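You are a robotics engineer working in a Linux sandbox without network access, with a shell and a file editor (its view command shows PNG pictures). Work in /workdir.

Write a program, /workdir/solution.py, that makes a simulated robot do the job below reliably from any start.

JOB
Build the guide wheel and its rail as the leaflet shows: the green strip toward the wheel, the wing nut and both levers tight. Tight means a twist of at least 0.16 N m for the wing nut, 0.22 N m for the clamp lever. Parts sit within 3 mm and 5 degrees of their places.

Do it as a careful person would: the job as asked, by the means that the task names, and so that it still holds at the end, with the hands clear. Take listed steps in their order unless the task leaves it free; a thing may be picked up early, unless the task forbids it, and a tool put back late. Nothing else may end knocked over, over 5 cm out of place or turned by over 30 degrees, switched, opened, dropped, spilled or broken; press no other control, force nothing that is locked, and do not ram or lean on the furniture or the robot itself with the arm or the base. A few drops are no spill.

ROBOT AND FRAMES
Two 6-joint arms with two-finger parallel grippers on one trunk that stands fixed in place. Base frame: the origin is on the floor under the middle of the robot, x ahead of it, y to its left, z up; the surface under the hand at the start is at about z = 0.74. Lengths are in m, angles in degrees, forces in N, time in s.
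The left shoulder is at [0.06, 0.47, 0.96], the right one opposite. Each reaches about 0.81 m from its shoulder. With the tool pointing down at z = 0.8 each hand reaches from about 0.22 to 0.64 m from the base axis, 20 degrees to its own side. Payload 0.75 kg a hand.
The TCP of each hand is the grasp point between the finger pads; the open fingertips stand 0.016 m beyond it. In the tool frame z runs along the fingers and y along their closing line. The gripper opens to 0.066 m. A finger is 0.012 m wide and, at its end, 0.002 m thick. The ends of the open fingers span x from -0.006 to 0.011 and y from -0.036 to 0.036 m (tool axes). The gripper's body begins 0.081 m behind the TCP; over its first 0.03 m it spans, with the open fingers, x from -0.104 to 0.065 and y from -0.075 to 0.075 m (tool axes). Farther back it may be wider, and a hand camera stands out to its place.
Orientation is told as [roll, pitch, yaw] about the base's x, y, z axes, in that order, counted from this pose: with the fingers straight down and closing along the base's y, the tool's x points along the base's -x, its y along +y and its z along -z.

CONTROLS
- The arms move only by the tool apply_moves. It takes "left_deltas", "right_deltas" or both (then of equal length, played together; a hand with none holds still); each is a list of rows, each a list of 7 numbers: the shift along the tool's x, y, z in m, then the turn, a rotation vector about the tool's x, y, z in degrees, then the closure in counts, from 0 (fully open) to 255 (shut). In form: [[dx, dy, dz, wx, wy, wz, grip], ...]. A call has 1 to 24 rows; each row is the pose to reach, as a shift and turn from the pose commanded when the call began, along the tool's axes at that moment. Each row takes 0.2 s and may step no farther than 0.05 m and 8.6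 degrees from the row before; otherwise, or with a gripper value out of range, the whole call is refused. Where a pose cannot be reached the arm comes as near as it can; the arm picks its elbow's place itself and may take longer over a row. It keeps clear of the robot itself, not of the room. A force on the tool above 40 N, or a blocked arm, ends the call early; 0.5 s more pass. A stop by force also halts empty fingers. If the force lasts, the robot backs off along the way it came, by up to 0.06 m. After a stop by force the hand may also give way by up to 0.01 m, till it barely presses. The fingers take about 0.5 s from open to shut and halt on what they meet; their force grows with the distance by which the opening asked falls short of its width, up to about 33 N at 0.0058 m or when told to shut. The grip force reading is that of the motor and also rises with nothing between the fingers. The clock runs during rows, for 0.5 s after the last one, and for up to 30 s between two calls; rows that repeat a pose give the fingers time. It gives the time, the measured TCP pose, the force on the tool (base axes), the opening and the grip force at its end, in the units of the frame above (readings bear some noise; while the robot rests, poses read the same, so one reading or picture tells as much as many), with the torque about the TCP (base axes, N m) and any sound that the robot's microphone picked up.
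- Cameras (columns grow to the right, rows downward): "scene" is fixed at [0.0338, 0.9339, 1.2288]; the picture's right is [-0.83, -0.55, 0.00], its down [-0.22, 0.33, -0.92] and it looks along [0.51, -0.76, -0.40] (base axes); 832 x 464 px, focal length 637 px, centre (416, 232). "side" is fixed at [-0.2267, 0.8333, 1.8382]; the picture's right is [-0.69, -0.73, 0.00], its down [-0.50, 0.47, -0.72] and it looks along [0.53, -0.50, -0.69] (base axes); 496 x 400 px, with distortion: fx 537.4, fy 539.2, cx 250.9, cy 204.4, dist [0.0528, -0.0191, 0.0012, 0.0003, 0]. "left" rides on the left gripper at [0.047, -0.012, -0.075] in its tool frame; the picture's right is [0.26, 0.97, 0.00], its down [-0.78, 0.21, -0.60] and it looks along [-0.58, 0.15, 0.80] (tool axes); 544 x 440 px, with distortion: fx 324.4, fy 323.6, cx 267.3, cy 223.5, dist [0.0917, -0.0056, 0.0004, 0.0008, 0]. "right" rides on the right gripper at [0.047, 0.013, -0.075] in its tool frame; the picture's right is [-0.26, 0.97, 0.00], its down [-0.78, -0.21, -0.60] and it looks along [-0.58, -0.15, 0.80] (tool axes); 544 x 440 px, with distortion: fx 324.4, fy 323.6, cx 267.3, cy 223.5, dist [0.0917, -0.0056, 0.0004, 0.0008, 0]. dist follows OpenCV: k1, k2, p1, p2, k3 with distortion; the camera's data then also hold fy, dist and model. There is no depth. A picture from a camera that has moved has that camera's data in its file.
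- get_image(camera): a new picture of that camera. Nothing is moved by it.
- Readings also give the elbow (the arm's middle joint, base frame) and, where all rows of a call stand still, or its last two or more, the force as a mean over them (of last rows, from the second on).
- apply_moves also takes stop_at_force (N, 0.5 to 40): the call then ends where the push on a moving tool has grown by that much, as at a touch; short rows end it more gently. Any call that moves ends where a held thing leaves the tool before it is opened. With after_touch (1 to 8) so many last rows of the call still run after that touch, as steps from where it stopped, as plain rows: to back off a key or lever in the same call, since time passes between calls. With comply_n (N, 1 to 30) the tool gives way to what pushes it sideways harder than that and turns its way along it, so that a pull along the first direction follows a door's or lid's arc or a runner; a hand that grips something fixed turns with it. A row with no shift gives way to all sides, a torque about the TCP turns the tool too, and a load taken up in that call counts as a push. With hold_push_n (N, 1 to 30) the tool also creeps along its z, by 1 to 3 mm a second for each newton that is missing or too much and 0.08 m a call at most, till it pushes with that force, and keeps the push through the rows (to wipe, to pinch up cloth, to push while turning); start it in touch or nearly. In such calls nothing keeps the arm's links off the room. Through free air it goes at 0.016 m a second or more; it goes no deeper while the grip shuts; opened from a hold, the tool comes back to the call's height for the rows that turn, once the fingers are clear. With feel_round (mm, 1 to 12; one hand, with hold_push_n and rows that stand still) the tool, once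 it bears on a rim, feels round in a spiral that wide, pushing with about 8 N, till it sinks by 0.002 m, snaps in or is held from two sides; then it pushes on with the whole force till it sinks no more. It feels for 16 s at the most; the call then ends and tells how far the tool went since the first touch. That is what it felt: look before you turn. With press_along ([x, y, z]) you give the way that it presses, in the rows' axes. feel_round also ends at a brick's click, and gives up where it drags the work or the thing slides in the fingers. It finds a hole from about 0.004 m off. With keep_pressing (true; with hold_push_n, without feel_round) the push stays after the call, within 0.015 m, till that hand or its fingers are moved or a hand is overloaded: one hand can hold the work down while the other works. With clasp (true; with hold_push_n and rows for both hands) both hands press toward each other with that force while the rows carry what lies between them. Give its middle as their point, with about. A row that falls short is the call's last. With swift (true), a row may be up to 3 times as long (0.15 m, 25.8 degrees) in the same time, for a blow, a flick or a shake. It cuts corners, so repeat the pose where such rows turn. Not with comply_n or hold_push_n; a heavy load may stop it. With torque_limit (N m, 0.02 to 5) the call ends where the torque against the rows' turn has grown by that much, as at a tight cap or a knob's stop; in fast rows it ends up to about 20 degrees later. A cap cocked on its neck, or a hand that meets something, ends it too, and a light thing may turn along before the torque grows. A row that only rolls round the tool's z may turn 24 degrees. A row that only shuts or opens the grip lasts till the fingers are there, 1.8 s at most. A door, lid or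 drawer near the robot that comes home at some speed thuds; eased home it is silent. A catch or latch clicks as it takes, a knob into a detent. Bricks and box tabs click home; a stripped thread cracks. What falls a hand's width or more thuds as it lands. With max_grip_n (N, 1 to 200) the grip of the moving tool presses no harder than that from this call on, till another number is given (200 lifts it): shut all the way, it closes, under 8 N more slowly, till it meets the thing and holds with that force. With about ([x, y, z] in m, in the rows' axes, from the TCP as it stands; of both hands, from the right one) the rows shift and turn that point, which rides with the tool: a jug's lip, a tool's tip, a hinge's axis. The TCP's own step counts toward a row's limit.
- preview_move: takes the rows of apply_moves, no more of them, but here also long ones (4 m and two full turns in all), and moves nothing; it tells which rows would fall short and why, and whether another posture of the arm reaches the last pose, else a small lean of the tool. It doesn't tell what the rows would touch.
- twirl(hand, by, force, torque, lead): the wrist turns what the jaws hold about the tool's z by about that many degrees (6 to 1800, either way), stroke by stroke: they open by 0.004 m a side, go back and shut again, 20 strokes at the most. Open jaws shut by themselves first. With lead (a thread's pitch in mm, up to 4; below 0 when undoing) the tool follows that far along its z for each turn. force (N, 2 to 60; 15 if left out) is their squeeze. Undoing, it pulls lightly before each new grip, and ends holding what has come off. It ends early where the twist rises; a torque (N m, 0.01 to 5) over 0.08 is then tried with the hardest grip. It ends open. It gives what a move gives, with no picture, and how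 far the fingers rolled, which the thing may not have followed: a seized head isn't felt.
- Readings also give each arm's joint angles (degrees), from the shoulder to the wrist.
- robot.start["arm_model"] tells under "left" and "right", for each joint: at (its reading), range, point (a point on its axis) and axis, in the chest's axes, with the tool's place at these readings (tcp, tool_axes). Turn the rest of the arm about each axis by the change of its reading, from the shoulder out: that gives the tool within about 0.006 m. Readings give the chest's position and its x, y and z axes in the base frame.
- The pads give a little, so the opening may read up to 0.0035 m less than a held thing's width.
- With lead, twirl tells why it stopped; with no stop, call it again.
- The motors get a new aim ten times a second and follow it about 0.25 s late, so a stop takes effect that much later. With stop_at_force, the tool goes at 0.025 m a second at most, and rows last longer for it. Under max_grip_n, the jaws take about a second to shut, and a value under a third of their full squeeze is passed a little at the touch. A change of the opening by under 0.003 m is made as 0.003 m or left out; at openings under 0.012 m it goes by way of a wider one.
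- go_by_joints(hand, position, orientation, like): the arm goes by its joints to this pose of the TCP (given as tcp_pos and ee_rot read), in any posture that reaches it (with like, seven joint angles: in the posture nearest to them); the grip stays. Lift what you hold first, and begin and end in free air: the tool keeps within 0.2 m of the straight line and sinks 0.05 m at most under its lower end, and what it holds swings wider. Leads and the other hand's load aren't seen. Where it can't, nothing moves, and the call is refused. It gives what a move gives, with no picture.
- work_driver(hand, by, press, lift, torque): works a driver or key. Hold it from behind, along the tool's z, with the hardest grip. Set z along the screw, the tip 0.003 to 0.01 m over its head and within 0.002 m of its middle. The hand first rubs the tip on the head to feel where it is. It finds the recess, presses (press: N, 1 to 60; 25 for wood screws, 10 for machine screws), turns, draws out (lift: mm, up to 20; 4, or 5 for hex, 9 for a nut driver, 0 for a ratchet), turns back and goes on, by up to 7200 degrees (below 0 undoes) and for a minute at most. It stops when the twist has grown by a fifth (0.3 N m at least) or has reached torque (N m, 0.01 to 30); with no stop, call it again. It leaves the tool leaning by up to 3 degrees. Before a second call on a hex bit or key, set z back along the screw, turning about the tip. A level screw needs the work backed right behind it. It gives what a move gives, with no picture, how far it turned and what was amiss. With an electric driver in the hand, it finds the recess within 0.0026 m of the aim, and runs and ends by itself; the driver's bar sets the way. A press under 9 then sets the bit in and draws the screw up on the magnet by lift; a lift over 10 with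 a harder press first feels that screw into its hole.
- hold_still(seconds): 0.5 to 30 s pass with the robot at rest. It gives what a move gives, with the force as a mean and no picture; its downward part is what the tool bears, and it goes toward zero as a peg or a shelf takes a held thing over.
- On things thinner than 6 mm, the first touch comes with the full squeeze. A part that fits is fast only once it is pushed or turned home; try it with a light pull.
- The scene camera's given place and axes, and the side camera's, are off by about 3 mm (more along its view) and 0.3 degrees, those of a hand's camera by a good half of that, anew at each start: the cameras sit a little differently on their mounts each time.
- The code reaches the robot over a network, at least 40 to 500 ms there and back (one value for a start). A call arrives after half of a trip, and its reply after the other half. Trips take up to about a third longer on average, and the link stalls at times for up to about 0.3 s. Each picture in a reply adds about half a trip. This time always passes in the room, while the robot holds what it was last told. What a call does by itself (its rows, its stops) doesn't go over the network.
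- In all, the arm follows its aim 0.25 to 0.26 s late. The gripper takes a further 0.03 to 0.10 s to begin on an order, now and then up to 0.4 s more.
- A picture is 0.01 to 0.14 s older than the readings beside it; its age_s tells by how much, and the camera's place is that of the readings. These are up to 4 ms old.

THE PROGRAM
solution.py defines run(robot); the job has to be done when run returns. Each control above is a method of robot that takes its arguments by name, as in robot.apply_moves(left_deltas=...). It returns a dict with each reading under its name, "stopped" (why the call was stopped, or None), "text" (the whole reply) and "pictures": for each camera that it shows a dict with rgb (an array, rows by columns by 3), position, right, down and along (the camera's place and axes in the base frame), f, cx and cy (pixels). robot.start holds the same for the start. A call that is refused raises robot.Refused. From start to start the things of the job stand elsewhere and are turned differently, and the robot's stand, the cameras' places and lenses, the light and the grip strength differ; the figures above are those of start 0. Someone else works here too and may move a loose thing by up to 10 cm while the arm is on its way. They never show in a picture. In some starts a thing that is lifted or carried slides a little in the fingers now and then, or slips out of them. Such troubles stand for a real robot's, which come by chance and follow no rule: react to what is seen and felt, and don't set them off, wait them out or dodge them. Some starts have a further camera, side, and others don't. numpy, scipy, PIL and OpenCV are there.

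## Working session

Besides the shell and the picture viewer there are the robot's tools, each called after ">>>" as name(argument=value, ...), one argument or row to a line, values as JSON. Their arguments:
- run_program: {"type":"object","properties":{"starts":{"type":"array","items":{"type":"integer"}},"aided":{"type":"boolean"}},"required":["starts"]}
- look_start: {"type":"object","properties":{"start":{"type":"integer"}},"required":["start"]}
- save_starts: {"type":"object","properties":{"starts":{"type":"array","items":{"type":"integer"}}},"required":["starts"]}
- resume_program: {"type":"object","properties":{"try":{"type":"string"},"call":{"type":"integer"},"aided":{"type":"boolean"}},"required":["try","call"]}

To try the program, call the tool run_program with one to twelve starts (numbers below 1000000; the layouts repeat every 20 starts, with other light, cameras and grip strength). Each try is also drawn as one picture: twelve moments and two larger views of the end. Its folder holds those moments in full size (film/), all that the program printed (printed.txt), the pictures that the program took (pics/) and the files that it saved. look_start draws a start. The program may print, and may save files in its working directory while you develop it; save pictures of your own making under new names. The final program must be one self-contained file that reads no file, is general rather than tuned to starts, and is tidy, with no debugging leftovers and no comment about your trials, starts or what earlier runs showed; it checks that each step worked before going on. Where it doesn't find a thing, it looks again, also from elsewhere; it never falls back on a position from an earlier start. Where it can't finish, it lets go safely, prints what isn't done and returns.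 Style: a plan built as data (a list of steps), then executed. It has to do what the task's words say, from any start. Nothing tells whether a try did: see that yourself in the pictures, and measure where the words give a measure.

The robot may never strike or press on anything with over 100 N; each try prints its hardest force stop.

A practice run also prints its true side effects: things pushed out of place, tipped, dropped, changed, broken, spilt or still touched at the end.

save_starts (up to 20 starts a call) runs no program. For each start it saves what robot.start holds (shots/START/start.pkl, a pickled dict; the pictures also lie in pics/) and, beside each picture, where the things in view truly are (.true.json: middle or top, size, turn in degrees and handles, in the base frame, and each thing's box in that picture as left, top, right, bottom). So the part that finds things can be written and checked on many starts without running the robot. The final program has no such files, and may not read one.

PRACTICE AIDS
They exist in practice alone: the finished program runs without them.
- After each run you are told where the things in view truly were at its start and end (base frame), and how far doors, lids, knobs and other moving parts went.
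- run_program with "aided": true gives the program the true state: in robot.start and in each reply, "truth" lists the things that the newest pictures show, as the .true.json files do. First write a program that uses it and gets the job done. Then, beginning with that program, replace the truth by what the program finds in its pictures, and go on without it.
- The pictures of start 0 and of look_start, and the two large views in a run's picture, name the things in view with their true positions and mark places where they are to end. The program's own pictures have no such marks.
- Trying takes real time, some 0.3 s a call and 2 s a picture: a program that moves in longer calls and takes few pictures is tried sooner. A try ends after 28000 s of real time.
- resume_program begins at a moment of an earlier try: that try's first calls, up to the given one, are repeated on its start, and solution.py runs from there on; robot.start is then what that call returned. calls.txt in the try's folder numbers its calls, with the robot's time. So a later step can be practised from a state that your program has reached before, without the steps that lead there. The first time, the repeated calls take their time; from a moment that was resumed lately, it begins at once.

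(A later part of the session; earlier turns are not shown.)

```bash
cd /workdir/src; cat a_base.py b_arm.py
```

```text
"""Builds the guide wheel and its rail with two arms, guided by the hand cameras."""
import contextlib
import functools
import itertools
from collections import namedtuple

import cv2
import numpy as np

MM = 1e-3
DEG = np.pi / 180
UP = np.array([0.0, 0.0, 1.0])
HANDS = ("left", "right")


class Trouble(Exception):
    """A step did not work out."""


class Halt(Trouble):
    """A move was stopped."""


# ---------------------------------------------------------------- poses

def rx(a):
    c, s = np.cos(a), np.sin(a)
    return np.array([[1, 0, 0], [0, c, -s], [0, s, c]])


def ry(a):
    c, s = np.cos(a), np.sin(a)
    return np.array([[c, 0, s], [0, 1, 0], [-s, 0, c]])


def rz(a):
    c, s = np.cos(a), np.sin(a)
    return np.array([[c, -s, 0], [s, c, 0], [0, 0, 1]])


def rot(vector):
    return cv2.Rodrigues(np.array(vector, float))[0]


def rotvec(R):
    v = np.array([R[2, 1] - R[1, 2], R[0, 2] - R[2, 0], R[1, 0] - R[0, 1]]) / 2
    sine, cosine = np.linalg.norm(v), (np.trace(R) - 1) / 2
    if cosine < -0.9:
        return cv2.Rodrigues(np.ascontiguousarray(R))[0].ravel()
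    return v * np.arctan2(sine, cosine) / max(sine, 1e-12)


def pose(p=(0, 0, 0), R=np.eye(3)):
    T = np.eye(4)
    T[:3, :3], T[:3, 3] = R, p
    return T


def inv(T):
    return pose(-T[:3, :3].T @ T[:3, 3], T[:3, :3].T)


def put(T, points):
    return np.asarray(points, float) @ T[:3, :3].T + T[:3, 3]


def moved(T, shift):
    T = np.array(T)
    T[..., :3, 3] += shift
    return T


def raised(T, height):
    return moved(T, UP * height)


def twisted(T, twist):
    """T turned about its own origin by twist[:3] and shifted by twist[3:], in base axes."""
    return pose(T[:3, 3] + twist[3:], rot(twist[:3]) @ T[:3, :3])


def twist_to(A, B):
    return np.r_[rotvec(B[:3, :3] @ A[:3, :3].T), B[:3, 3] - A[:3, 3]]


def swept(start, twist, count):
    return np.array([twisted(start, twist * (i + 1) / count) for i in range(count)])


def steps_for(twist, step, turn=6 * DEG):
    return int(max(np.linalg.norm(twist[3:]) / step, np.linalg.norm(twist[:3]) / turn)) + 1


def between(start, goal, step, count=None):
    """Poses on the straight way from start to goal: so many, or else in steps no longer than the given one."""
    twist = twist_to(start, goal)
    return swept(start, twist, count or steps_for(twist, step))


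def through(corners, step):
    """Poses on the straight ways from each corner to the next."""
    return np.array([T for a, b in itertools.pairwise(corners) for T in between(a, b, step)])


def nearest(poses, T):
    """Which of the poses is most like T."""
    return int(np.argmin([np.linalg.norm(twist_to(other, T) * [0.1, 0.1, 0.1, 1, 1, 1]) for other in poses]))


def carried(lever):
    """Maps a twist about one point to the same twist about the point that lies lever from it."""
    M = np.eye(6)
    M[3:, :3] = np.cross(np.eye(3), lever).T
    return M


def unit(v):
    return np.asarray(v, float) / (np.linalg.norm(v, axis=-1, keepdims=True) + 1e-12)


def wrap(angle, period=2 * np.pi):
    return (angle + period / 2) % period - period / 2


def yaw_of(T):
    return np.arctan2(T[1, 0], T[0, 0])


def tilt_of(T):
    return np.arccos(np.clip(T[2, 2], -1, 1))


def spread(turn, shift):
    """Covariance of a twist from standard deviations in degrees and millimetres."""
    return np.diag(np.r_[np.ones(3) * turn * DEG, np.ones(3) * shift * MM] ** 2)


# ---------------------------------------------------------------- arm geometry

TOOL_DOWN = np.diag([-1.0, 1.0, -1.0])
FLANGE = np.array([[0, 0, 1.0], [0, 1, 0], [-1, 0, 0]])
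UPPER_ARM, FOREARM, HAND = np.array([0.05955, 0, 0.3]), 0.3, 0.1997
REACH = 0.602
JOINT_LOW = np.array([-172, -101, -80, -172, 4, -172]) * DEG
JOINT_HIGH = np.array([172, 69.8, 85, 172, 123, 172]) * DEG
JAW = 0.066
CAMERA_MOUNT = {"left": pose([0.04715, -0.01246, -0.0753], rot([-0.5447, -0.4193, 1.2642])),
                "right": pose([0.04715, 0.01246, -0.0753], rot([-0.4488, -0.5830, 1.7603]))}


def chain(shoulder, q):
    """Tool pose, joint axes and points on them."""
    R1 = rz(q[0])
    R2 = R1 @ ry(q[1])
    R3 = R2 @ ry(q[2])
    R5 = R3 @ rx(q[3]) @ ry(q[4])
    elbow = shoulder + R2 @ UPPER_ARM
    wrist = elbow + FOREARM * R3[:, 0]
    axes = np.array([UP, R1[:, 1], R1[:, 1], R3[:, 0], R5[:, 1], R5[:, 0]])
    points = np.array([shoulder, shoulder, elbow, wrist, wrist, wrist])
    return pose(wrist + HAND * R5[:, 0], R5 @ rx(q[5]) @ FLANGE), axes, points


def jacobian(axes, points, at):
    return np.vstack([axes.T, np.cross(axes, at - points).T])


def postures(shoulder, T, reach=REACH):
    """Joint angles, elbow up and wrist bent forward, for one tool pose or many; not a number if out of reach."""
    x, y, z = np.moveaxis(T[..., :3, 3] - HAND * T[..., :3, 2] - shoulder, -1, 0)
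    out, upper = np.hypot(x, y), np.linalg.norm(UPPER_ARM)
    span = np.hypot(out, z)
    span = np.where((span > 0.12) & (span < reach), span, np.nan)
    rise = np.arctan2(z, out) + np.arccos((upper ** 2 + span ** 2 - FOREARM ** 2) / (2 * upper * span))
    q0, q1 = np.arctan2(y, x), np.pi / 2 - rise - np.arctan2(UPPER_ARM[0], UPPER_ARM[2])
    dip = np.arctan2(upper * np.sin(rise) - z, out - upper * np.cos(rise))
    along = np.stack([np.cos(q0) * np.cos(dip), np.sin(q0) * np.cos(dip), -np.sin(dip)], -1)
    across = np.stack([-np.sin(q0), np.cos(q0), 0 * q0], -1)
    M = np.stack([along, across, np.cross(along, across)], -2) @ T[..., :3, :3] @ FLANGE.T
    q3, q4 = np.arctan2(M[..., 1, 0], -M[..., 2, 0]), np.arccos(np.clip(M[..., 0, 0], -1, 1))
    return np.stack([q0, q1, dip - q1, q3, q4, np.arctan2(M[..., 0, 1], M[..., 0, 2])], -1)


def weight_arms(axes, points, T):
    """Lever arms that the weights of upper arm, forearm and hand have about each joint."""
    down = np.cross(axes, UP)
    return np.c_[(down @ (points[2] - points[1])) * [1, 1, 0, 0, 0, 0],
                 (down @ (points[3] - points[2])) * [1, 1, 1, 0, 0, 0],
                 down @ (T[:3, 3] - points[3])]


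def euler(R):
    M = R @ TOOL_DOWN
    return np.array([np.arctan2(M[2, 1], M[2, 2]), -np.arcsin(np.clip(M[2, 0], -1, 1)), np.arctan2(M[1, 0], M[0, 0])])


def leaning(azimuth, lean):
    """Tool axes with the fingers closing level and pointing lean away from straight down, toward azimuth."""
    return rz(azimuth) @ ry(-lean) @ TOOL_DOWN
from a_base import *  # DEV


# ---------------------------------------------------------------- moving the arms

# Joint servos: degrees of sag per metre of lever arm, at rest, per N m of load, and their friction band.
SAG = np.array([[0, 0, 0], [-2.6, -2.3, -1.35], [0, -2.0, -0.45], [0, 0, -3.0], [0, 0, -1.05], [0, 0, 0]]) * DEG
SAG_AT_REST = np.array([0, 0.15, 0.12, 0, 0, 0]) * DEG
SOFTNESS = np.array([0.22, 0.35, 0.3, 1.4, 0.8, 1.0]) * DEG
BAND = np.array([0.1, 0.08, 0.3, 0.15, 0.22, 0.15]) * DEG
BAND_UNDER_LOAD = np.array([0, 1.27, 0.3, 0, 0, 0]) * DEG
STRETCHED, STRETCHED_PER_LOAD, INCH = -28 * DEG, 2.5 * DEG, 2.5 * DEG
RISING, SINKING = -1, 1
PACE = np.array([2.2, 2.2, 3, 6, 5, 6]) * DEG
# What is unknown about an arm: joint zeros, flex under its own weight, and how its camera sits.
UNKNOWN = np.r_[[3 * DEG] * 6, [0.6 * DEG] * 4, [0.2 * DEG] * 3, [1.7 * MM] * 3]


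def stairs(a, b):
    """Legs from joint readings a to b in which shoulder and elbow never go opposite ways."""
    top = np.r_[a[0], np.minimum(a, b)[1:3], a[3:]]
    if (a - top).max() < 0.3 * DEG:
        return [(b, SINKING)]
    return [(b, RISING)] if (b - top)[1:3].max() < 0.3 * DEG else [(top, RISING), (b, SINKING)]


class Arm:
    """One arm: its readings, its calibration, and commands that allow for sag and friction."""

    def __init__(self, rig, side):
        self.rig, self.side = rig, side
        self.sign = 1 if side == "left" else -1
        start = rig.robot.start
        self.shoulder = np.add(start["chest position"], start["arm_model"][side]["point"][1])
        self.errors = np.zeros(len(UNKNOWN))
        self.way = np.zeros(6)
        self.trim = np.zeros(3)
        self.load = 0.0
        self.closure = 0
        self.grasp = self.thing = self.held = None
        self.read(start)
        self.aim = self.q.copy()
        self.command = chain(self.shoulder, self.q)[0]

    def read(self, reply):
        """Takes the readings in; the joint angles are refined with the finer pose readings."""
        side, flip = self.side, -self.sign
        a = np.radians(reply[side + "_joint angles"])
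        coarse = np.array([flip * a[0], a[1], a[3] - np.pi / 2, flip * a[4], a[5], flip * a[6]])
        roll, pitch, yaw = np.radians(reply[side + "_ee_rot"])
        told = pose(reply[side + "_tcp_pos"], rz(yaw) @ ry(pitch) @ rx(roll) @ TOOL_DOWN)
        T, axes, points = chain(self.shoulder, coarse)
        weight = np.r_[[1 / 8e-4] * 3, [1e4] * 6, [1 / 6e-4] * 6]
        elbow = jacobian(axes, points, points[2])[3:] * [1, 1, 0, 0, 0, 0]
        A = np.vstack([jacobian(axes, points, T[:3, 3]), elbow, np.eye(6)])
        b = np.r_[twist_to(T, told), reply[side + "_elbow"] - points[2], np.zeros(6)]
        self.q = coarse + np.linalg.lstsq(A * weight[:, None], b * weight, rcond=None)[0]
        self.opening = reply[side + "_grip_width"]
        self.force, self.torque = np.array(reply[side + "_force"]), np.array(reply[side + "_torque"])

    def error_terms(self, q):
        """Maps the first ten unknowns to joint errors."""
        T, axes, points = chain(self.shoulder, q)
        arms = weight_arms(axes, points, T).sum(1)
        return np.c_[np.eye(6), np.diag(arms)[:, 1:5]]

    def true_joints(self, q):
        return q + self.error_terms(q) @ self.errors[:10]

    def tool_at(self, q):
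        return chain(self.shoulder, self.true_joints(q))[0]

    @property
    def tool(self):
        return self.tool_at(self.q)

    @property
    def holding(self):
        return self.thing is not None and self.opening > 0.4 * self.grasp.width

    @property
    def mount(self):
        return twisted(CAMERA_MOUNT[self.side], self.errors[10:])

    def camera_at(self, q):
        """Camera pose at joint readings q, and how it changes with the unknowns."""
        T, axes, points = chain(self.shoulder, self.true_joints(q))
        camera = T @ self.mount
        by_joints = jacobian(axes, points, camera[:3, 3])
        return camera, np.c_[by_joints @ self.error_terms(q), np.kron(np.eye(2), T[:3, :3])], by_joints

    def joints_for(self, T):
        q = postures(self.shoulder, T, REACH + 3 * MM)
        if np.isfinite(q).all():
            q = q - self.error_terms(q) @ self.errors[:10]
            if np.maximum(q - JOINT_HIGH, JOINT_LOW - q).max() < 1.5 * DEG:
                return np.minimum(q, JOINT_HIGH)
        raise Trouble(f"the {self.side} arm cannot reach a pose")

    def lead(self, q, way):
        """The pose to command so that joints that travel the given way come to rest at q."""
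        T, axes, points = chain(self.shoulder, q)
        arms = weight_arms(axes, points, T)
        borne = self.load * jacobian(axes, points, T[:3, 3])[5]
        band = BAND + BAND_UNDER_LOAD * np.abs(arms.sum(1))
        return q + (SAG * arms).sum(1) + SAG_AT_REST + SOFTNESS * borne + band * way

    @property
    def stretched(self):
        """The elbow angle beyond which the friction of the joints may read as a force that stops the arm."""
        return STRETCHED + STRETCHED_PER_LOAD * self.load

    def misled(self, halt):
        return "force on the tool" in str(halt) and self.q[2] < self.stretched

    def order(self, q, way):
        """Sends joints that travel the given way to readings q, and tells why they were stopped, if they were."""
        self.way, self.trim = way, np.zeros(3)
        c = self.lead(q, way)
        T, flip = chain(self.shoulder, c)[0], -self.sign
        like = np.degrees([flip * c[0], c[1], 0, c[2] + np.pi / 2, flip * c[3], c[4], flip * c[5]])
        stopped = self.rig.call("go_by_joints", hand=self.side, position=T[:3, 3].tolist(),
                                orientation=np.degrees(euler(T[:3, :3])).tolist(), like=like.tolist())["stopped"]
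        self.aim, self.command = (self.q.copy(), chain(self.shoulder, self.q)[0]) if stopped else (q.copy(), T)
        return stopped

    def relax(self):
        """Stays where the arm has got to, pressing on nothing."""
        self.order(self.q, np.zeros(6))

    def leg(self, q, sense=None):
        way = np.sign(q - self.q)
        way[1:3] = sense or way[1:3]
        if stopped := self.order(q, way):
            self.relax()
            raise Halt(stopped)

    def climb(self, goal):
        """Goes by the joints; where the arm is stretched by stairs, on which the friction of two joints cancels."""
        start = self.aim
        share = (self.stretched - start[2]) / (goal[2] - start[2] + 1e-9)
        corners = [start, start + share * (goal - start), goal] if 0.1 < share < 0.9 else [start, goal]
        for a, b in itertools.pairwise(corners):
            for q, sense in stairs(a, b) if a[2] + b[2] < 2 * self.stretched else [(b, None)]:
                if sense and (self.way[1:3] != sense).any():
                    self.leg(self.aim, sense)
                self.leg(q, sense)

    def inch(self, goal):
        for q in np.linspace(self.aim, goal, int(np.abs(goal - self.aim)[1:3].max() / INCH) + 2)[1:]:
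            self.climb(q)

    def go(self, goal):
        """Goes to joint readings through free air."""
        try:
            self.climb(goal)
        except Halt as halt:
            if not self.misled(halt):
                raise
            self.inch(goal)

    def line(self, goal, step=20 * MM, count=None):
        """Poses on the straight way from the last aim to goal."""
        return between(self.tool_at(self.aim), goal, step, count)

    def commands(self, poses):
        """What to command for the tool to pass through poses."""
        path = [self.joints_for(T) for T in poses]
        out, last = [], self.q if len(path) == 1 else self.aim
        for q in path:
            travel = q - last
            self.way = np.where(np.abs(travel) > 0.02 * DEG, np.sign(travel), self.way)
            out.append(moved(chain(self.shoulder, self.lead(q, self.way))[0], self.trim))
            last = q
        self.aim = path[-1].copy()
        return out

    def rows(self, commands):
        base, self.command = inv(self.command), commands[-1]
        steps = [base @ T for T in commands]
        return [[*T[:3, 3].tolist(), *np.degrees(rotvec(T[:3, :3])).tolist(), self.closure] for T in steps]

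    def play(self, poses):
        self.rig.play({self: poses})

    def slide(self, goal, step=20 * MM):
        self.play(self.line(goal, step))

    def glide(self, poses):
        """Passes along closely spaced poses, with all joints at a gentle pace."""
        effort = np.cumsum(np.linalg.norm(np.diff(postures(self.shoulder, poses), axis=0) / PACE, axis=1))
        self.play([poses[0], *poses[1:][np.diff(np.floor(effort), prepend=0) > 0], poses[-1]])

    def roll(self, angle, step=22 * DEG):
        """Turns the last joint alone."""
        self.aim[5] += angle
        count = int(abs(angle) / step) + 1
        self.rig.move({self: [self.command @ pose(R=rz(angle * (i + 1) / count)) for i in range(count)]})

    def push(self, point, direction):
        """The force with which a point of the tool presses along a direction, judged by how far it trails its aim."""
        T, axes, points = chain(self.shoulder, self.q)
        levers = direction @ jacobian(axes, points, put(T, point))[3:]
        return levers @ (self.aim - self.q) / (levers ** 2 @ SOFTNESS)

    def allow_for(self, goal, point):
        """Allows from now on for what a point of the tool has missed its goal by."""
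        self.trim = self.trim + 0.7 * np.clip(put(goal, point) - put(self.tool, point), -5 * MM, 5 * MM)

    def creep(self, goal, point, step=4 * MM):
        self.slide(goal, step)
        self.allow_for(goal, point)

    def settle(self, goal, point, tolerance):
        for _ in range(6):
            self.creep(goal, point)
            if np.linalg.norm(put(goal, point) - put(self.tool, point)) < tolerance:
                return True
        return False

    def feel_round(self):
        """Presses down lightly and seeks the hole under a held part."""
        self.rig.call("apply_moves", **{self.side + "_deltas": self.rows([self.command] * 3)}, hold_push_n=3,
                      feel_round=4, press_along=(-self.command[2, :3]).tolist())
        self.relax()

    def jaws(self, opening):
        self.closure = int(round(255 * np.clip(1 - opening / JAW, 0, 1)))
        self.rig.move({self: [self.command] * 3})


class Rig:
    """The robot's controls, with both arms kept up to date."""

    def __init__(self, robot):
        self.robot = robot
        self.arms = {side: Arm(self, side) for side in HANDS}

    def call(self, control, **arguments):
        try:
            reply = getattr(self.robot, control)(**arguments)
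        except self.robot.Refused as refusal:
            raise Trouble(f"{control} was refused: {refusal}") from None
        if "left_tcp_pos" in reply:
            for arm in self.arms.values():
                arm.read(reply)
        return reply

    def move(self, commands):
        """Commands one or both tools to a few poses each; if they are stopped, they stay where they have got to."""
        rows = {arm.side + "_deltas": arm.rows(commands[arm]) for arm in commands}
        if stopped := self.call("apply_moves", **rows)["stopped"]:
            for arm in commands:
                arm.relax()
            raise Halt(stopped)

    def send(self, paths):
        """Takes the tools of one or both arms through equally many poses, in rows as short as they have to be."""
        legs = {arm: list(itertools.pairwise([arm.command, *arm.commands(path)])) for arm, path in paths.items()}
        counts = np.max([[steps_for(twist_to(a, b), 48 * MM, 8.4 * DEG) for a, b in legs[arm]] for arm in legs], 0)
        commands = {arm: [T for (a, b), count in zip(legs[arm], counts) for T in between(a, b, 0, count)] for arm in legs}
        for first in range(0, counts.sum(), 24):
            self.move({arm: commands[arm][first:first + 24] for arm in commands})

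    def play(self, paths):
        """Like send, but inches past a stop that friction may have caused."""
        try:
            self.send(paths)
        except Halt as halt:
            if not (misled := [arm for arm in paths if arm.misled(halt)]):
                raise
            path = paths[misled[0]]
            done = min(nearest(path, misled[0].tool) + 2, len(path))
            for arm in paths:
                arm.inch(arm.joints_for(paths[arm][done - 1]))
            if done < len(path):
                self.play({arm: paths[arm][done:] for arm in paths})
```

```bash
cd /workdir/src; cat c_vision.py d_calibration.py e_parts.py f_room.py
```

```text
from b_arm import *  # DEV


# ---------------------------------------------------------------- pictures and edge models

# Points of one finger in tool axes, y counted from its inner face: tip corners, inner edge, outer edge.
FINGER = np.array([[8.8, 0, 15.9], [-1.0, -0.2, 15.6], [-24.3, 6.2, -50], [8.8, 1.5, 15.9], [17.8, 22.4, -30]]) * MM
RED, DARK, ANY = (1, 0, 0), (-0.4, -0.4, -0.4), (0, 0, 0)
KNUCKLE = np.array([[19, 60, -60], [-28, 60, -60], [-28, 7, -60], [25, 28, -42]]) * MM


class Shot:
    """A picture with its camera's pose and lens, and the pixels that the fingers hide."""

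    def __init__(self, picture, camera=None):
        self.rgb = np.ascontiguousarray(picture["rgb"])
        self.image = cv2.GaussianBlur(self.rgb.astype(np.float32), (0, 0), 0.7)
        self.hidden = np.zeros(self.rgb.shape[:2], np.uint8)
        self.focal = np.array([picture["f"], picture.get("fy", picture["f"])], float)
        self.centre = np.array([picture["cx"], picture["cy"]], float)
        self.lens = np.array(picture.get("dist", np.zeros(5)), float)
        if camera is None:
            u, _, v = np.linalg.svd(np.array([picture["right"], picture["down"], picture["along"]], float).T)
            camera = pose(picture["position"], u @ v)
        self.camera = camera

    def project(self, points):
        """Pixels of points; those behind the camera or far aside land outside the picture."""
        local = put(inv(self.camera), points)
        xy = local[..., :2] / np.maximum(local[..., 2:], 1e-4)
        xy /= np.maximum(np.linalg.norm(xy, axis=-1, keepdims=True) / 2.5, 1)
        x, y, r = xy[..., 0], xy[..., 1], (xy ** 2).sum(-1)
        k1, k2, p1, p2, k3 = self.lens
        bent = np.stack([2 * p1 * x * y + p2 * (r + 2 * x * x), p1 * (r + 2 * y * y) + 2 * p2 * x * y], -1)
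        return (xy * (1 + r * (k1 + r * (k2 + r * k3)))[..., None] + bent) * self.focal + self.centre

    def hide_fingers(self, tool, opening):
        for side in (1, -1):
            corners = (np.vstack([FINGER, KNUCKLE]) + [0, opening / 2, 0]) * [1, side, 1]
            steps = np.linspace(0, 1, 12)[:, None, None, None]
            pixels = self.project(put(tool, corners * steps + corners[:, None] * (1 - steps)))
            cv2.fillConvexPoly(self.hidden, cv2.convexHull(pixels.reshape(-1, 2).round().astype(np.int32)), 1)
        self.hidden = cv2.dilate(self.hidden, np.ones((7, 7), np.uint8))

    def colours(self, pixels):
        """Colours at a two-dimensional array of pixels, and which of them are in view."""
        u, v = pixels[..., 0].astype(np.float32), pixels[..., 1].astype(np.float32)
        return (cv2.remap(self.image, u, v, cv2.INTER_LINEAR, borderMode=cv2.BORDER_REPLICATE),
                cv2.remap(self.hidden, u, v, cv2.INTER_NEAREST, borderValue=1) == 0)

    def edges_near(self, pixels, normals, keys, sigma):
        """Offsets along the normals to the places where the key colours fall off, and how clear they are."""
        span = np.ceil(3 * sigma.max()) + 2
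        steps = np.arange(-span, span + 0.1, 0.5)
        lines = pixels[:, None] + steps[:, None] * normals[:, None]
        aside = 1.5 * normals[:, None, ::-1] * [1, -1]
        colour, seen = self.colours(lines)
        colour = (colour + self.colours(lines + aside)[0] + self.colours(lines - aside)[0]) / 3
        change, steps = colour[:, :-2] - colour[:, 2:], steps[2:-2]
        fall = np.where(keys.any(1)[:, None], np.einsum("nlc,nc->nl", change, keys), np.linalg.norm(change, axis=-1) - 1)
        before, here, after = fall[:, :-2], fall[:, 1:-1], fall[:, 2:]
        peak = (here >= before) & (here > after) & (here > 1.5) & seen[:, 1:-3] & seen[:, 3:-1]
        merit = peak * here * np.exp(-0.5 * (steps / (1.5 * sigma[:, None])) ** 2)
        best = np.arange(len(pixels)), merit.argmax(1)
        a, b, c = before[best], here[best], after[best]
        offset = steps[best[1]] + 0.25 * (a - c) / np.minimum(a - 2 * b + c, -1e-6)
        found = merit[best] > 0
        return np.where(found, offset, 0), found * np.minimum(b / 8, 1)


def circle(radius, corners=72):
    a = np.arange(corners) * 2 * np.pi / corners
    return radius * np.c_[np.cos(a), np.sin(a)]


def rectangle(x0, x1, y0, y1):
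    return np.array([[x0, y0], [x1, y0], [x1, y1], [x0, y1]], float)


class Prism:
    """A convex outline (mm, anticlockwise) drawn out along z, perhaps with bevelled rims and a bore.

    lines maps the names of the edges worth matching to colour weights that make the prism the brighter side, or to ANY.
    """

    def __init__(self, corners, low, high, lines=None, bore=0, bevel=0, crease=90, at=np.eye(4)):
        self.corners = np.array(corners, float) * MM
        self.low, self.high, self.bore, self.bevel = low * MM, high * MM, bore * MM, bevel * MM
        self.keys = {name: key for names, key in (lines or {}).items() for name in names.split()}
        self.crease, self.at, self.into = crease * DEG, at, inv(at)
        sides = np.roll(self.corners, -1, 0) - self.corners
        self.outward = unit(sides)[:, ::-1] * [1, -1]
        self.ends = np.r_[0, np.cumsum(np.linalg.norm(sides, axis=1))]
        self.hull = put(at, [[x, y, z] for x, y in self.corners for z in (self.low, self.high)])

    def distance(self, points):
        """How far points lie outside the prism; below zero inside it."""
        points = put(self.into, points)
        aside = (points[:, :2] @ self.outward.T - (self.outward * self.corners).sum(1)).max(1)
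        if self.bore:
            aside = np.maximum(aside, self.bore - np.hypot(points[:, 0], points[:, 1]))
        beyond = np.maximum(points[:, 2] - self.high, self.low - points[:, 2])
        return np.hypot(np.maximum(aside, 0), np.maximum(beyond, 0)) + np.minimum(np.maximum(aside, beyond), 0)

    def skin(self, spacing):
        """Points on the upper and lower outline."""
        base = self.contour(spacing)[0]
        return put(self.at, np.vstack([np.c_[base, np.full(len(base), z)] for z in (self.low, self.high)]))

    def hides(self, points, eye):
        """Which points are hidden from the eye by this prism."""
        points, eye = put(self.into, points), put(self.into, eye)
        rays = eye - points
        normals = np.vstack([np.c_[self.outward, np.zeros(len(self.outward))], UP, -UP])
        room = np.r_[(self.outward * self.corners).sum(1), self.high, -self.low] - 0.2 * MM - points @ normals.T
        rate = rays @ normals.T + 1e-12
        enter = np.where(rate < 0, room / rate, 0).max(1)
        leave = np.where(rate > 0, room / rate, 1).min(1)
        radii = [np.linalg.norm((points + t[:, None] * rays)[:, :2], axis=1) for t in (enter, leave)]
        return (enter < leave) & (np.maximum(*radii) > self.bore)

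    def contour(self, spacing):
        """Evenly spaced points round the outline, and the outward normals there."""
        count = max(int(self.ends[-1] / spacing), 24)
        way = (np.arange(count) + 0.5) * self.ends[-1] / count
        closed = np.vstack([self.corners, self.corners[:1]])
        points = np.stack([np.interp(way, self.ends, column) for column in closed.T], 1)
        return points, self.outward[np.searchsorted(self.ends, way) - 1]

    def edges(self, eye, spacing):
        """Rows of point, direction (with the prism on its left) and colour key, for the edges that face the eye."""
        eye = put(self.into, eye)
        ring = circle(1, max(int(2 * np.pi * self.bore / spacing), 20))
        contours = [(*self.contour(spacing), ("rim", "crease", "foot")), (self.bore * ring, -ring, ("bore", "bore", ""))]
        found = []
        for (base, outward, names), (cap, up) in itertools.product(contours, ((self.high, 1), (self.low, -1))):
            facing, above = ((eye[:2] - base) * outward).sum(1), up * (eye[2] - cap)
            view, along = np.arctan2(facing, above), up * np.c_[-outward[:, 1], outward[:, 0], 0 * facing]
            kinds = ((view + np.pi / 2, (above > 0) & (facing < 0), along),
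                     (0 * view + self.crease, (above > 0) & (facing > 0), along),
                     (view - np.pi / 2, (above < 0) & (facing > 0), -along))
            for name, (slope, shown, directions) in zip(names, kinds):
                inset = self.bevel * (np.c_[np.sin(slope), np.cos(slope)] - 1)
                points = np.c_[base + inset[:, :1] * outward, cap + up * inset[:, 1]]
                found.append((name, points[shown], directions[shown]))
        front = 1 * (((eye[:2] - self.corners) * self.outward).sum(1) > 0)
        count = max(int((self.high - self.low) / spacing), 3)
        heights = np.linspace(self.low + self.bevel, self.high - self.bevel, 2 * count + 1)[1::2]
        changes = np.roll(front, 1) - front
        for i in np.flatnonzero(changes):
            points = np.c_[np.tile(self.corners[i], (count, 1)), heights]
            found.append(("sides", points, np.tile(changes[i] * UP, (count, 1))))
        return np.vstack([np.zeros((0, 9))] + [
            np.c_[put(self.at, points), directions @ self.at[:3, :3].T, np.tile(self.keys[name], (len(points), 1))]
            for name, points, directions in found if name in self.keys])


def outline(shape, T, eye, others=()):
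    """Edge points, directions and key colours of a shape at pose T, without what it or other things hide."""
    local = put(inv(T), eye)
    found = []
    for prism in shape:
        rows = prism.edges(local, 0.015 * np.linalg.norm(local))
        for other in shape:
            if other is not prism:
                rows = rows[~other.hides(rows[:, :3], local)]
        found.append(rows)
    rows = np.vstack(found)
    rows = np.c_[put(T, rows[:, :3]), rows[:, 3:6] @ T[:3, :3].T, rows[:, 6:]]
    for other_shape, place in others:
        for prism in other_shape:
            rows = rows[~prism.hides(put(inv(place), rows[:, :3]), put(inv(place), eye))]
    return rows[:, :3], rows[:, 3:6], rows[:, 6:]


def match(shot, points, directions, keys, sigma):
    """For the model points in view: which they are, pixels per metre across the edge, offsets and weights."""
    pixels = shot.project(points)
    seen = np.flatnonzero(shot.colours(pixels[None])[1][0]) if len(points) else []
    if len(seen) == 0:
        return np.zeros(0, int), np.zeros((0, 3)), np.zeros(0), np.zeros(0)
    pixels = pixels[seen]
    slopes = (shot.project(points[seen, None] + 1e-5 * np.eye(3)) - pixels[:, None]) / 1e-5
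    normals = unit(np.einsum("nk,nkp->np", directions[seen], slopes))[:, ::-1] * [-1, 1]
    offset, clear = shot.edges_near(pixels, normals, keys[seen], np.full(len(seen), float(sigma)))
    return seen, np.einsum("np,nkp->nk", normals, slopes), offset, clear / (1 + (offset / sigma) ** 2) ** 2


class Fit:
    """The pose of a shape that matches a picture best, given a guess and its covariance."""

    def __init__(self, shot, shape, guess, covariance, search, others=(), start=None):
        self.pose, prior = guess if start is None else start, np.linalg.inv(covariance)
        for sigma in np.r_[np.geomspace(max(search, 1), 1, 2 + int(2.5 * np.log(max(search, 1)))), 0.8]:
            points, directions, keys = outline(shape, self.pose, shot.camera[:3, 3], others)
            seen, slopes, offset, weight = match(shot, points, directions, keys, sigma)
            J = np.c_[np.cross(points[seen] - self.pose[:3, 3], slopes), slopes]
            weighted = J.T * weight / max(sigma, 1) ** 2
            self.information = weighted @ J
            self.covariance = np.linalg.inv(self.information + prior)
            step = self.covariance @ (weighted @ offset + prior @ twist_to(self.pose, guess))
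            self.pose = twisted(self.pose, step)
        self.count, self.support = len(seen), weight.sum()
        self.score = self.support / max(self.count, 12)
from c_vision import *  # DEV


# ---------------------------------------------------------------- calibration on the base plate

BENCH = 0.74
# The plate's frame stands on the bench under the axle, with x toward the studs.
PLATE = [Prism(rectangle(-34.5, 134.3, -149.4, 149.4), 0, 10, {"rim crease": RED}, bevel=1.5)]


class FingerEdges:
    """The edges of both open fingers, in the tool's frame."""

    def edges(self, eye, spacing):
        found = []
        for side in (1, -1):
            a, b, inner, c, outer = (FINGER + [0, JAW / 2, 0]) * [1, side, 1]
            for start, end, count in ((a, b, 6), (b, inner, 20), ((c + outer) / 2, c, 12)):
                points = start + np.outer((np.arange(count) + 0.5) / count, end - start)
                found.append(np.c_[points, np.tile([*side * unit(end - start), *DARK], (count, 1))])
        return np.vstack(found)


def overhead(shot, xs, ys, z):
    """The picture laid on a level plane: colours, and what is in view, by x and y."""
    grid = np.stack([*np.meshgrid(xs, ys, indexing="ij"), np.full((len(xs), len(ys)), z)], -1)
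    return shot.colours(shot.project(grid))


def bench_coloured(colour):
    red, green, blue = np.moveaxis(colour, -1, 0)
    return (red < 0.86 * green) & (blue > 0.82 * green) & (blue < 1.2 * green)


def pale_patch(shot, inside, around, near=None):
    """Merit and rough pose of a pale rectangle with bench round it; both are given as x0, x1, y0, y1 in mm."""
    xs, ys = np.arange(0.1, 1.1, 0.004), np.arange(-0.6, 0.6, 0.004)
    colour, seen = overhead(shot, xs, ys, BENCH + 10 * MM)
    pale = (colour[..., 0] > 0.87 * colour[..., 1]) & (colour[..., 2] > 0.7 * colour[..., 1]) & (colour.sum(-1) > 200)
    evidence = ((1.0 * pale - bench_coloured(colour)) * seen).astype(np.float32)
    cells = np.stack([*np.mgrid[-66:67, -66:67], np.zeros((133, 133))], -1) * 4
    best = (-np.inf, np.eye(4))
    for yaw in np.arange(-30, 31, 3) * DEG:
        x, y, _ = np.moveaxis(cells @ rz(yaw), -1, 0)
        core, whole = [(x > x0) & (x < x1) & (y > y0) & (y < y1) for x0, x1, y0, y1 in (inside, around)]
        weights = (core / core.sum() - (whole & ~core) / (whole & ~core).sum()) / 2
        merit = cv2.filter2D(evidence, -1, weights.astype(np.float32), borderType=cv2.BORDER_CONSTANT)
        if near is not None:
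            merit *= np.hypot(xs[:, None] - near[0], ys - near[1]) < near[2]
        i, j = np.unravel_index(merit.argmax(), merit.shape)
        if merit[i, j] > best[0]:
            best = merit[i, j], pose([xs[i], ys[j], BENCH], rz(yaw))
    return best


def plate_guess(shot, near=None):
    return pale_patch(shot, (-35, 135, -150, 150), (-59, 159, -174, 174), near)


def leaflet_guess(shot, plate):
    """Merit and pose of the middle of the leaflet's lower edge."""
    return pale_patch(shot, (0, 20, -210, 210), (-24, 20, -250, 250), (*put(plate, [0.27, 0, 0])[:2], 0.18))


class Calibration:
    """Estimates the errors of both arms and the plate's pose together, from all sightings."""

    def __init__(self, arms, plate):
        self.arms, self.first_guess = arms, plate
        size = len(UNKNOWN)
        self.slots = {side: slice(i * size, (i + 1) * size) for i, side in enumerate(HANDS)}
        self.prior = np.r_[UNKNOWN, UNKNOWN, 10 * DEG, 0.05, 0.05, 0.01]
        self.values = np.zeros(len(self.prior))
        self.covariance = np.diag(self.prior ** 2)
        self.sightings = []

    @property
    def plate(self):
        return twisted(self.first_guess, np.r_[0, 0, self.values[-4:]])

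    def view(self, arm, q):
        """The camera's pose, the thing that it is checked on, and how their mismatch varies with the unknowns."""
        J = np.zeros((6, len(self.values)))
        if q is None:
            J[:, self.slots[arm.side]][:, 10:] = carried(-arm.mount[:3, 3])
            return arm.mount, np.eye(4), J, spread(0.05, 0.15)
        camera, by_errors, by_joints = arm.camera_at(q)
        across = carried(self.plate[:3, 3] - camera[:3, 3])
        J[:, self.slots[arm.side]], J[2:, -4:] = across @ by_errors, -np.eye(4)
        scatter = by_joints @ by_joints.T * (0.03 * DEG) ** 2 + spread(0.03, 0.1)
        return camera, self.plate, J, across @ scatter @ across.T

    def doubt(self, arm, q):
        """Covariance of the plate's pose as the camera would see it."""
        _, _, J, scatter = self.view(arm, q)
        return J @ self.covariance @ J.T + scatter

    def add(self, arm, q, camera, fit):
        """Takes in a sighting of the plate at joint readings q, or of the fingers if q is None."""
        noise = np.linalg.inv(fit.information + np.linalg.inv(spread(20, 100)))
        self.sightings.append((arm, q, inv(camera) @ fit.pose, noise))
        for turn in range(5):
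            H, b = np.diag(self.prior ** -2), -self.values / self.prior ** 2
            for arm, q, relative, noise in self.sightings:
                camera, thing, J, scatter = self.view(arm, q)
                miss, weight = twist_to(thing, camera @ relative), np.linalg.inv(noise + scatter)
                if turn > 1:
                    weight /= 1 + miss @ weight @ miss / 20
                H, b = H + J.T @ weight @ J, b - J.T @ weight @ miss
            self.covariance = np.linalg.inv(H)
            self.values = self.values + self.covariance @ b
            for side, slot in self.slots.items():
                self.arms[side].errors = self.values[slot]

    def check_fingers(self, arm, picture):
        shot = Shot(picture, arm.mount)
        fit = Fit(shot, [FingerEdges()], np.eye(4), self.doubt(arm, None), 12)
        if fit.score > 0.5:
            self.add(arm, None, shot.camera, fit)
        return fit

    def check_plate(self, arm, shot, others=()):
        doubt = self.doubt(arm, arm.q)
        fit = Fit(shot, PLATE, self.plate, doubt, np.clip(1500 * np.sqrt(np.trace(doubt[3:, 3:])), 3, 16), others)
        if fit.score < 0.7:
            again = Fit(shot, PLATE, self.plate, doubt, 12, others, plate_guess(shot, (*self.plate[:2, 3], 0.1))[1])
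            fit = again if again.support > fit.support else fit
        if fit.score > 0.65 and fit.count > 40:
            self.add(arm, arm.q.copy(), shot.camera, fit)
        return fit
from d_calibration import *  # DEV


# ---------------------------------------------------------------- the parts

FACE, SILHOUETTE = "rim crease bore", "rim foot sides"
SCARLET, BLUE = (0.8, -0.8, 0), (0, -1.1, 0.85)
WING = [[10, 4.4], [23.6, 10.4], [23.6, 22.8], [21.1, 24.8], [4, 16.9]]
HOLE = 0.115

# Each frame stands in the middle of the part's underside, as it is fitted.
SHAPES = {
    "bush": [Prism(circle(15.85), 0, 14.2, {"crease bore": RED, "rim": (0.6, 0, -0.6), "foot sides": (0, 0, -1)}, 6.45, 1)],
    "disc": [Prism(circle(79.8), 0, 3.5, {"rim crease": ANY}, 6.3, 0.5),
             Prism(circle(33.8), 3.5, 6, {"rim": ANY}, 6.3),
             Prism(circle(16), 6, 50, {"rim crease sides": ANY, "bore": RED}, 6.3, 1, 0)],
    "tyre": [Prism(circle(53.8), 0, 35.8, {SILHOUETTE: (0.7, 0, -0.7), "bore": RED}, 35.4, 3.6, 57)],
    "hub": [Prism(circle(35.2), 0, 20, {"foot sides": RED}, 16.4, 1),
            Prism(circle(44.2), 20, 24, {"rim crease": RED}, 16.4, 0.7),
            Prism(circle(25.9), 24, 37.2, {FACE: RED}, 16.4, 0.7)],
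    "bearing": [Prism(circle(15.7), 0, 15.9, {FACE: RED}, 6.4, 0.8),
                Prism(circle(13.4), 16.1, 16.2, {FACE: (-1, 0, 0)}, 8.9)],
    "spacer": [Prism(circle(11.9), 0, 11.9, {"crease bore": (1.5, 0, 0), SILHOUETTE: (0, -0.6, -0.6)}, 6.3, 0.7)],
    "nut": [Prism(circle(12), 0, 15.4, {SILHOUETTE: SCARLET, "crease bore": RED}, 4.1, 0.7),
            *[Prism(WING, -3, 3, {SILHOUETTE: SCARLET}, 0, 1, at=pose(R=rz(a) @ rx(np.pi / 2))) for a in (0, np.pi)]],
    "sleeve": [Prism(circle(16.35), 0, 42, {"crease bore": RED, SILHOUETTE: ANY}, 4.6, 0.8)],
    "rail": [Prism(rectangle(-149.8, 149.8, -13.2, 12.8), 0, 15.8, {"rim crease": RED}, 0, 0.7),
             Prism([[-149.8, 12.8], [149.8, 12.8], [134.3, 21.8], [-134.3, 21.8]], 0, 15.4, {SILHOUETTE: (0, 0.8, -1)}),
             *[Prism(circle(5.6), 15.7, 15.8, {"bore": RED}, 4.6, at=pose([x, 0, 0])) for x in (HOLE, -HOLE)]],
    "lever": [Prism(circle(15.8), 0, 16, {SILHOUETTE: BLUE}, 4.2, 1),
              Prism(circle(14), 16, 42.9, {SILHOUETTE: BLUE}, 0, 4.5),
              Prism([[6, -9.1], [61.3, -5.6], [61.3, 5.6], [6, 9.1]], 34.1, 42.9, {SILHOUETTE: BLUE}, 0, 1.5)],
}
# How a lever lies on its side, with the handle along x.
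LYING = pose([0, 0, 0.0175], rx(95 * DEG) @ rz(-7 * DEG))
from e_parts import *  # DEV


# ---------------------------------------------------------------- room for the hand

def block(x0, x1, y0, y1, z0, z1, spacing=14):
    """Points on the faces of a box that is given in mm."""
    axes = [np.linspace(a, b, int((b - a) / spacing) + 2) for a, b in ((x0, x1), (y0, y1), (z0, z1))]
    grid = np.stack(np.meshgrid(*axes), -1).reshape(-1, 3)
    return grid[((grid == grid.min(0)) | (grid == grid.max(0))).any(1)] * MM


def finger_skin():
    """Points on one finger in tool axes, y counted from its inner face."""
    depth = np.r_[0, 3, 6:50:5, 56:96:10]
    x0, x1 = np.maximum(-1 - 0.36 * depth, -28), np.minimum(8.8 + 0.22 * depth, 25)
    thickness = np.minimum(1.8 + 0.46 * depth, 42)
    return np.vstack([np.c_[x0 + (x1 - x0) * across, thickness * out, 15.9 - depth]
                      for across, out in itertools.product(np.linspace(0, 1, 5), repeat=2) if {across, out} & {0, 1}]) * MM


FINGER_SKIN = finger_skin()
BODY = np.vstack([block(-26, 26, -72, 72, -100, -78), block(-28, 28, -38, 38, -230, -100),
                  block(-112, -28, -24, 24, -140, -92), block(26, 52, -24, 24, -100, -88)])
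CAMERA_BOX = block(-10, 10, -10, 10, -20, 0, 10)
BODY_MARGIN = 4 * MM

POSTS = {"axle": np.array([0, 0, 128]) * MM, "left": np.array([105.1, 115.1, 81]) * MM,
         "right": np.array([105.1, -115.1, 81]) * MM}
FIXTURES = [*PLATE, Prism(circle(15, 12), 10, 24), Prism(circle(6, 12), 24, 109), Prism(circle(4.1, 12), 109, 128),
            *[Prism(circle(4.1, 12), 10, 81, at=pose(POSTS[side] * [1, 1, 0])) for side in HANDS]]
LEAFLET = [Prism([[-12, 0], [200, 0], [150, 280], [115, 280]], -240, 240, at=pose(R=rx(np.pi / 2)))]
STAND = [Prism(rectangle(-300, 205, -700, 700), 0, 835)]
BENCH_TOP = np.array([[-0.19, -0.68], [0.42, 0.68]])
Place = namedtuple("Place", "kind post seat")
WHEEL = [Place(kind, "axle", seat * MM)
         for kind, seat in (("bush", 24), ("disc", 38), ("tyre", 41.3), ("hub", 57), ("bearing", 88), ("spacer", 104))]
NUT = Place("nut", "axle", 117 * MM)
SLEEVES = [Place("sleeve", side, 10 * MM) for side in HANDS]
RAIL = Place("rail", "left", 52 * MM)
LEVERS = [Place("lever", side, 68 * MM) for side in HANDS]
PLACES = [*WHEEL, NUT, *SLEEVES, RAIL, *LEVERS]
ACROSS = rz(np.pi / 2)
KIT = ["tyre", "disc", "rail", "hub", "lever", "lever", "nut", "bush", "sleeve", "sleeve", "bearing", "spacer"]


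class Thing:
    """A part, where it was last seen, and the place that it has been fitted in."""

    def __init__(self, kind, T=None):
        self.kind, self.pose, self.place = kind, T, None
        self.shape = SHAPES[kind]
        self.skin = np.vstack([prism.skin(6 * MM) for prism in self.shape])

    @property
    def middle(self):
        return put(self.pose, (self.skin.min(0) + self.skin.max(0)) / 2)


@functools.lru_cache
def hand_skin(side, opening):
    """Points on a hand in tool axes, and the room that each should be given."""
    finger = FINGER_SKIN + [0, opening / 2, 0]
    points = np.vstack([finger, finger * [1, -1, 1], BODY, put(CAMERA_MOUNT[side], CAMERA_BOX)])
    return points, BODY_MARGIN * (np.arange(len(points)) >= 2 * len(finger))


class Solids:
    """Shapes at their poses, to be kept clear of."""

    def __init__(self, placed):
        self.prisms = [(prism, inv(T)) for shape, T in placed for prism in shape]
        hulls = [put(T, prism.hull) for shape, T in placed for prism in shape]
        self.boxes = np.array([[hull.min(0), hull.max(0)] for hull in hulls])[..., None]

    def gap(self, points, margins=0.0, enough=0.03):
        """The least distance of points, less their margins, as far as it is under enough."""
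        margins, columns, least = margins + np.zeros(len(points)), points.T.copy(), enough
        low, high = self.boxes[:, 0] - max(enough, 0) - BODY_MARGIN, self.boxes[:, 1] + max(enough, 0) + BODY_MARGIN
        for i in np.flatnonzero(((low[..., 0] < columns.max(1)) & (high[..., 0] > columns.min(1))).all(1)):
            near = np.flatnonzero(((columns > low[i]) & (columns < high[i])).all(0))
            if len(near):
                prism, into = self.prisms[i]
                least = min(least, (prism.distance(put(into, points[near])) - margins[near]).min())
        return least


class Room:
    """What stands on and round the bench."""

    def __init__(self, plate, leaflet):
        self.plate, self.leaflet = plate, leaflet
        self.things, self.missing = [], [Thing(kind) for kind in KIT]
        self.fresh = False

    def loose(self, kind=None):
        return [thing for thing in self.things if not thing.place and kind in (None, thing.kind)]

    def at(self, place):
        return next((thing for thing in self.things if thing.place == place), None)

    def lose(self, *things):
        self.things = [thing for thing in self.things if thing not in things]
        self.missing = sorted({*self.missing, *things}, key=lambda thing: KIT.index(thing.kind))

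    def gain(self, thing):
        self.missing.remove(thing)
        self.things.append(thing)

    def parts(self, *left_out):
        return [(thing.shape, thing.pose) for thing in self.things if thing not in left_out]

    def contents(self, *left_out):
        return [(FIXTURES, self.plate), (LEAFLET, self.leaflet), (STAND, np.eye(4)), *self.parts(*left_out)]

    def over(self, post, height):
        """The point on a post's axis at a height above the bench."""
        return put(self.plate, [*POSTS[post][:2], height])

    def seated(self, place):
        """The pose of a part in its place."""
        if place == RAIL:
            return self.plate @ pose([POSTS[place.post][0], 0, place.seat], ACROSS)
        return pose(self.over(place.post, place.seat))

    def on_bench(self, points, inset=0.0):
        local = put(inv(self.plate), points)[..., :2]
        return ((local > BENCH_TOP[0] + inset) & (local < BENCH_TOP[1] - inset)).all()

    def clearance(self, skin, tool, solids, enough):
        """A hand's distance from the solids and the bench."""
        points = put(tool, skin[0])
        return solids.gap(points, skin[1], min((points[:, 2] - skin[1]).min() - self.plate[2, 3], enough))
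```

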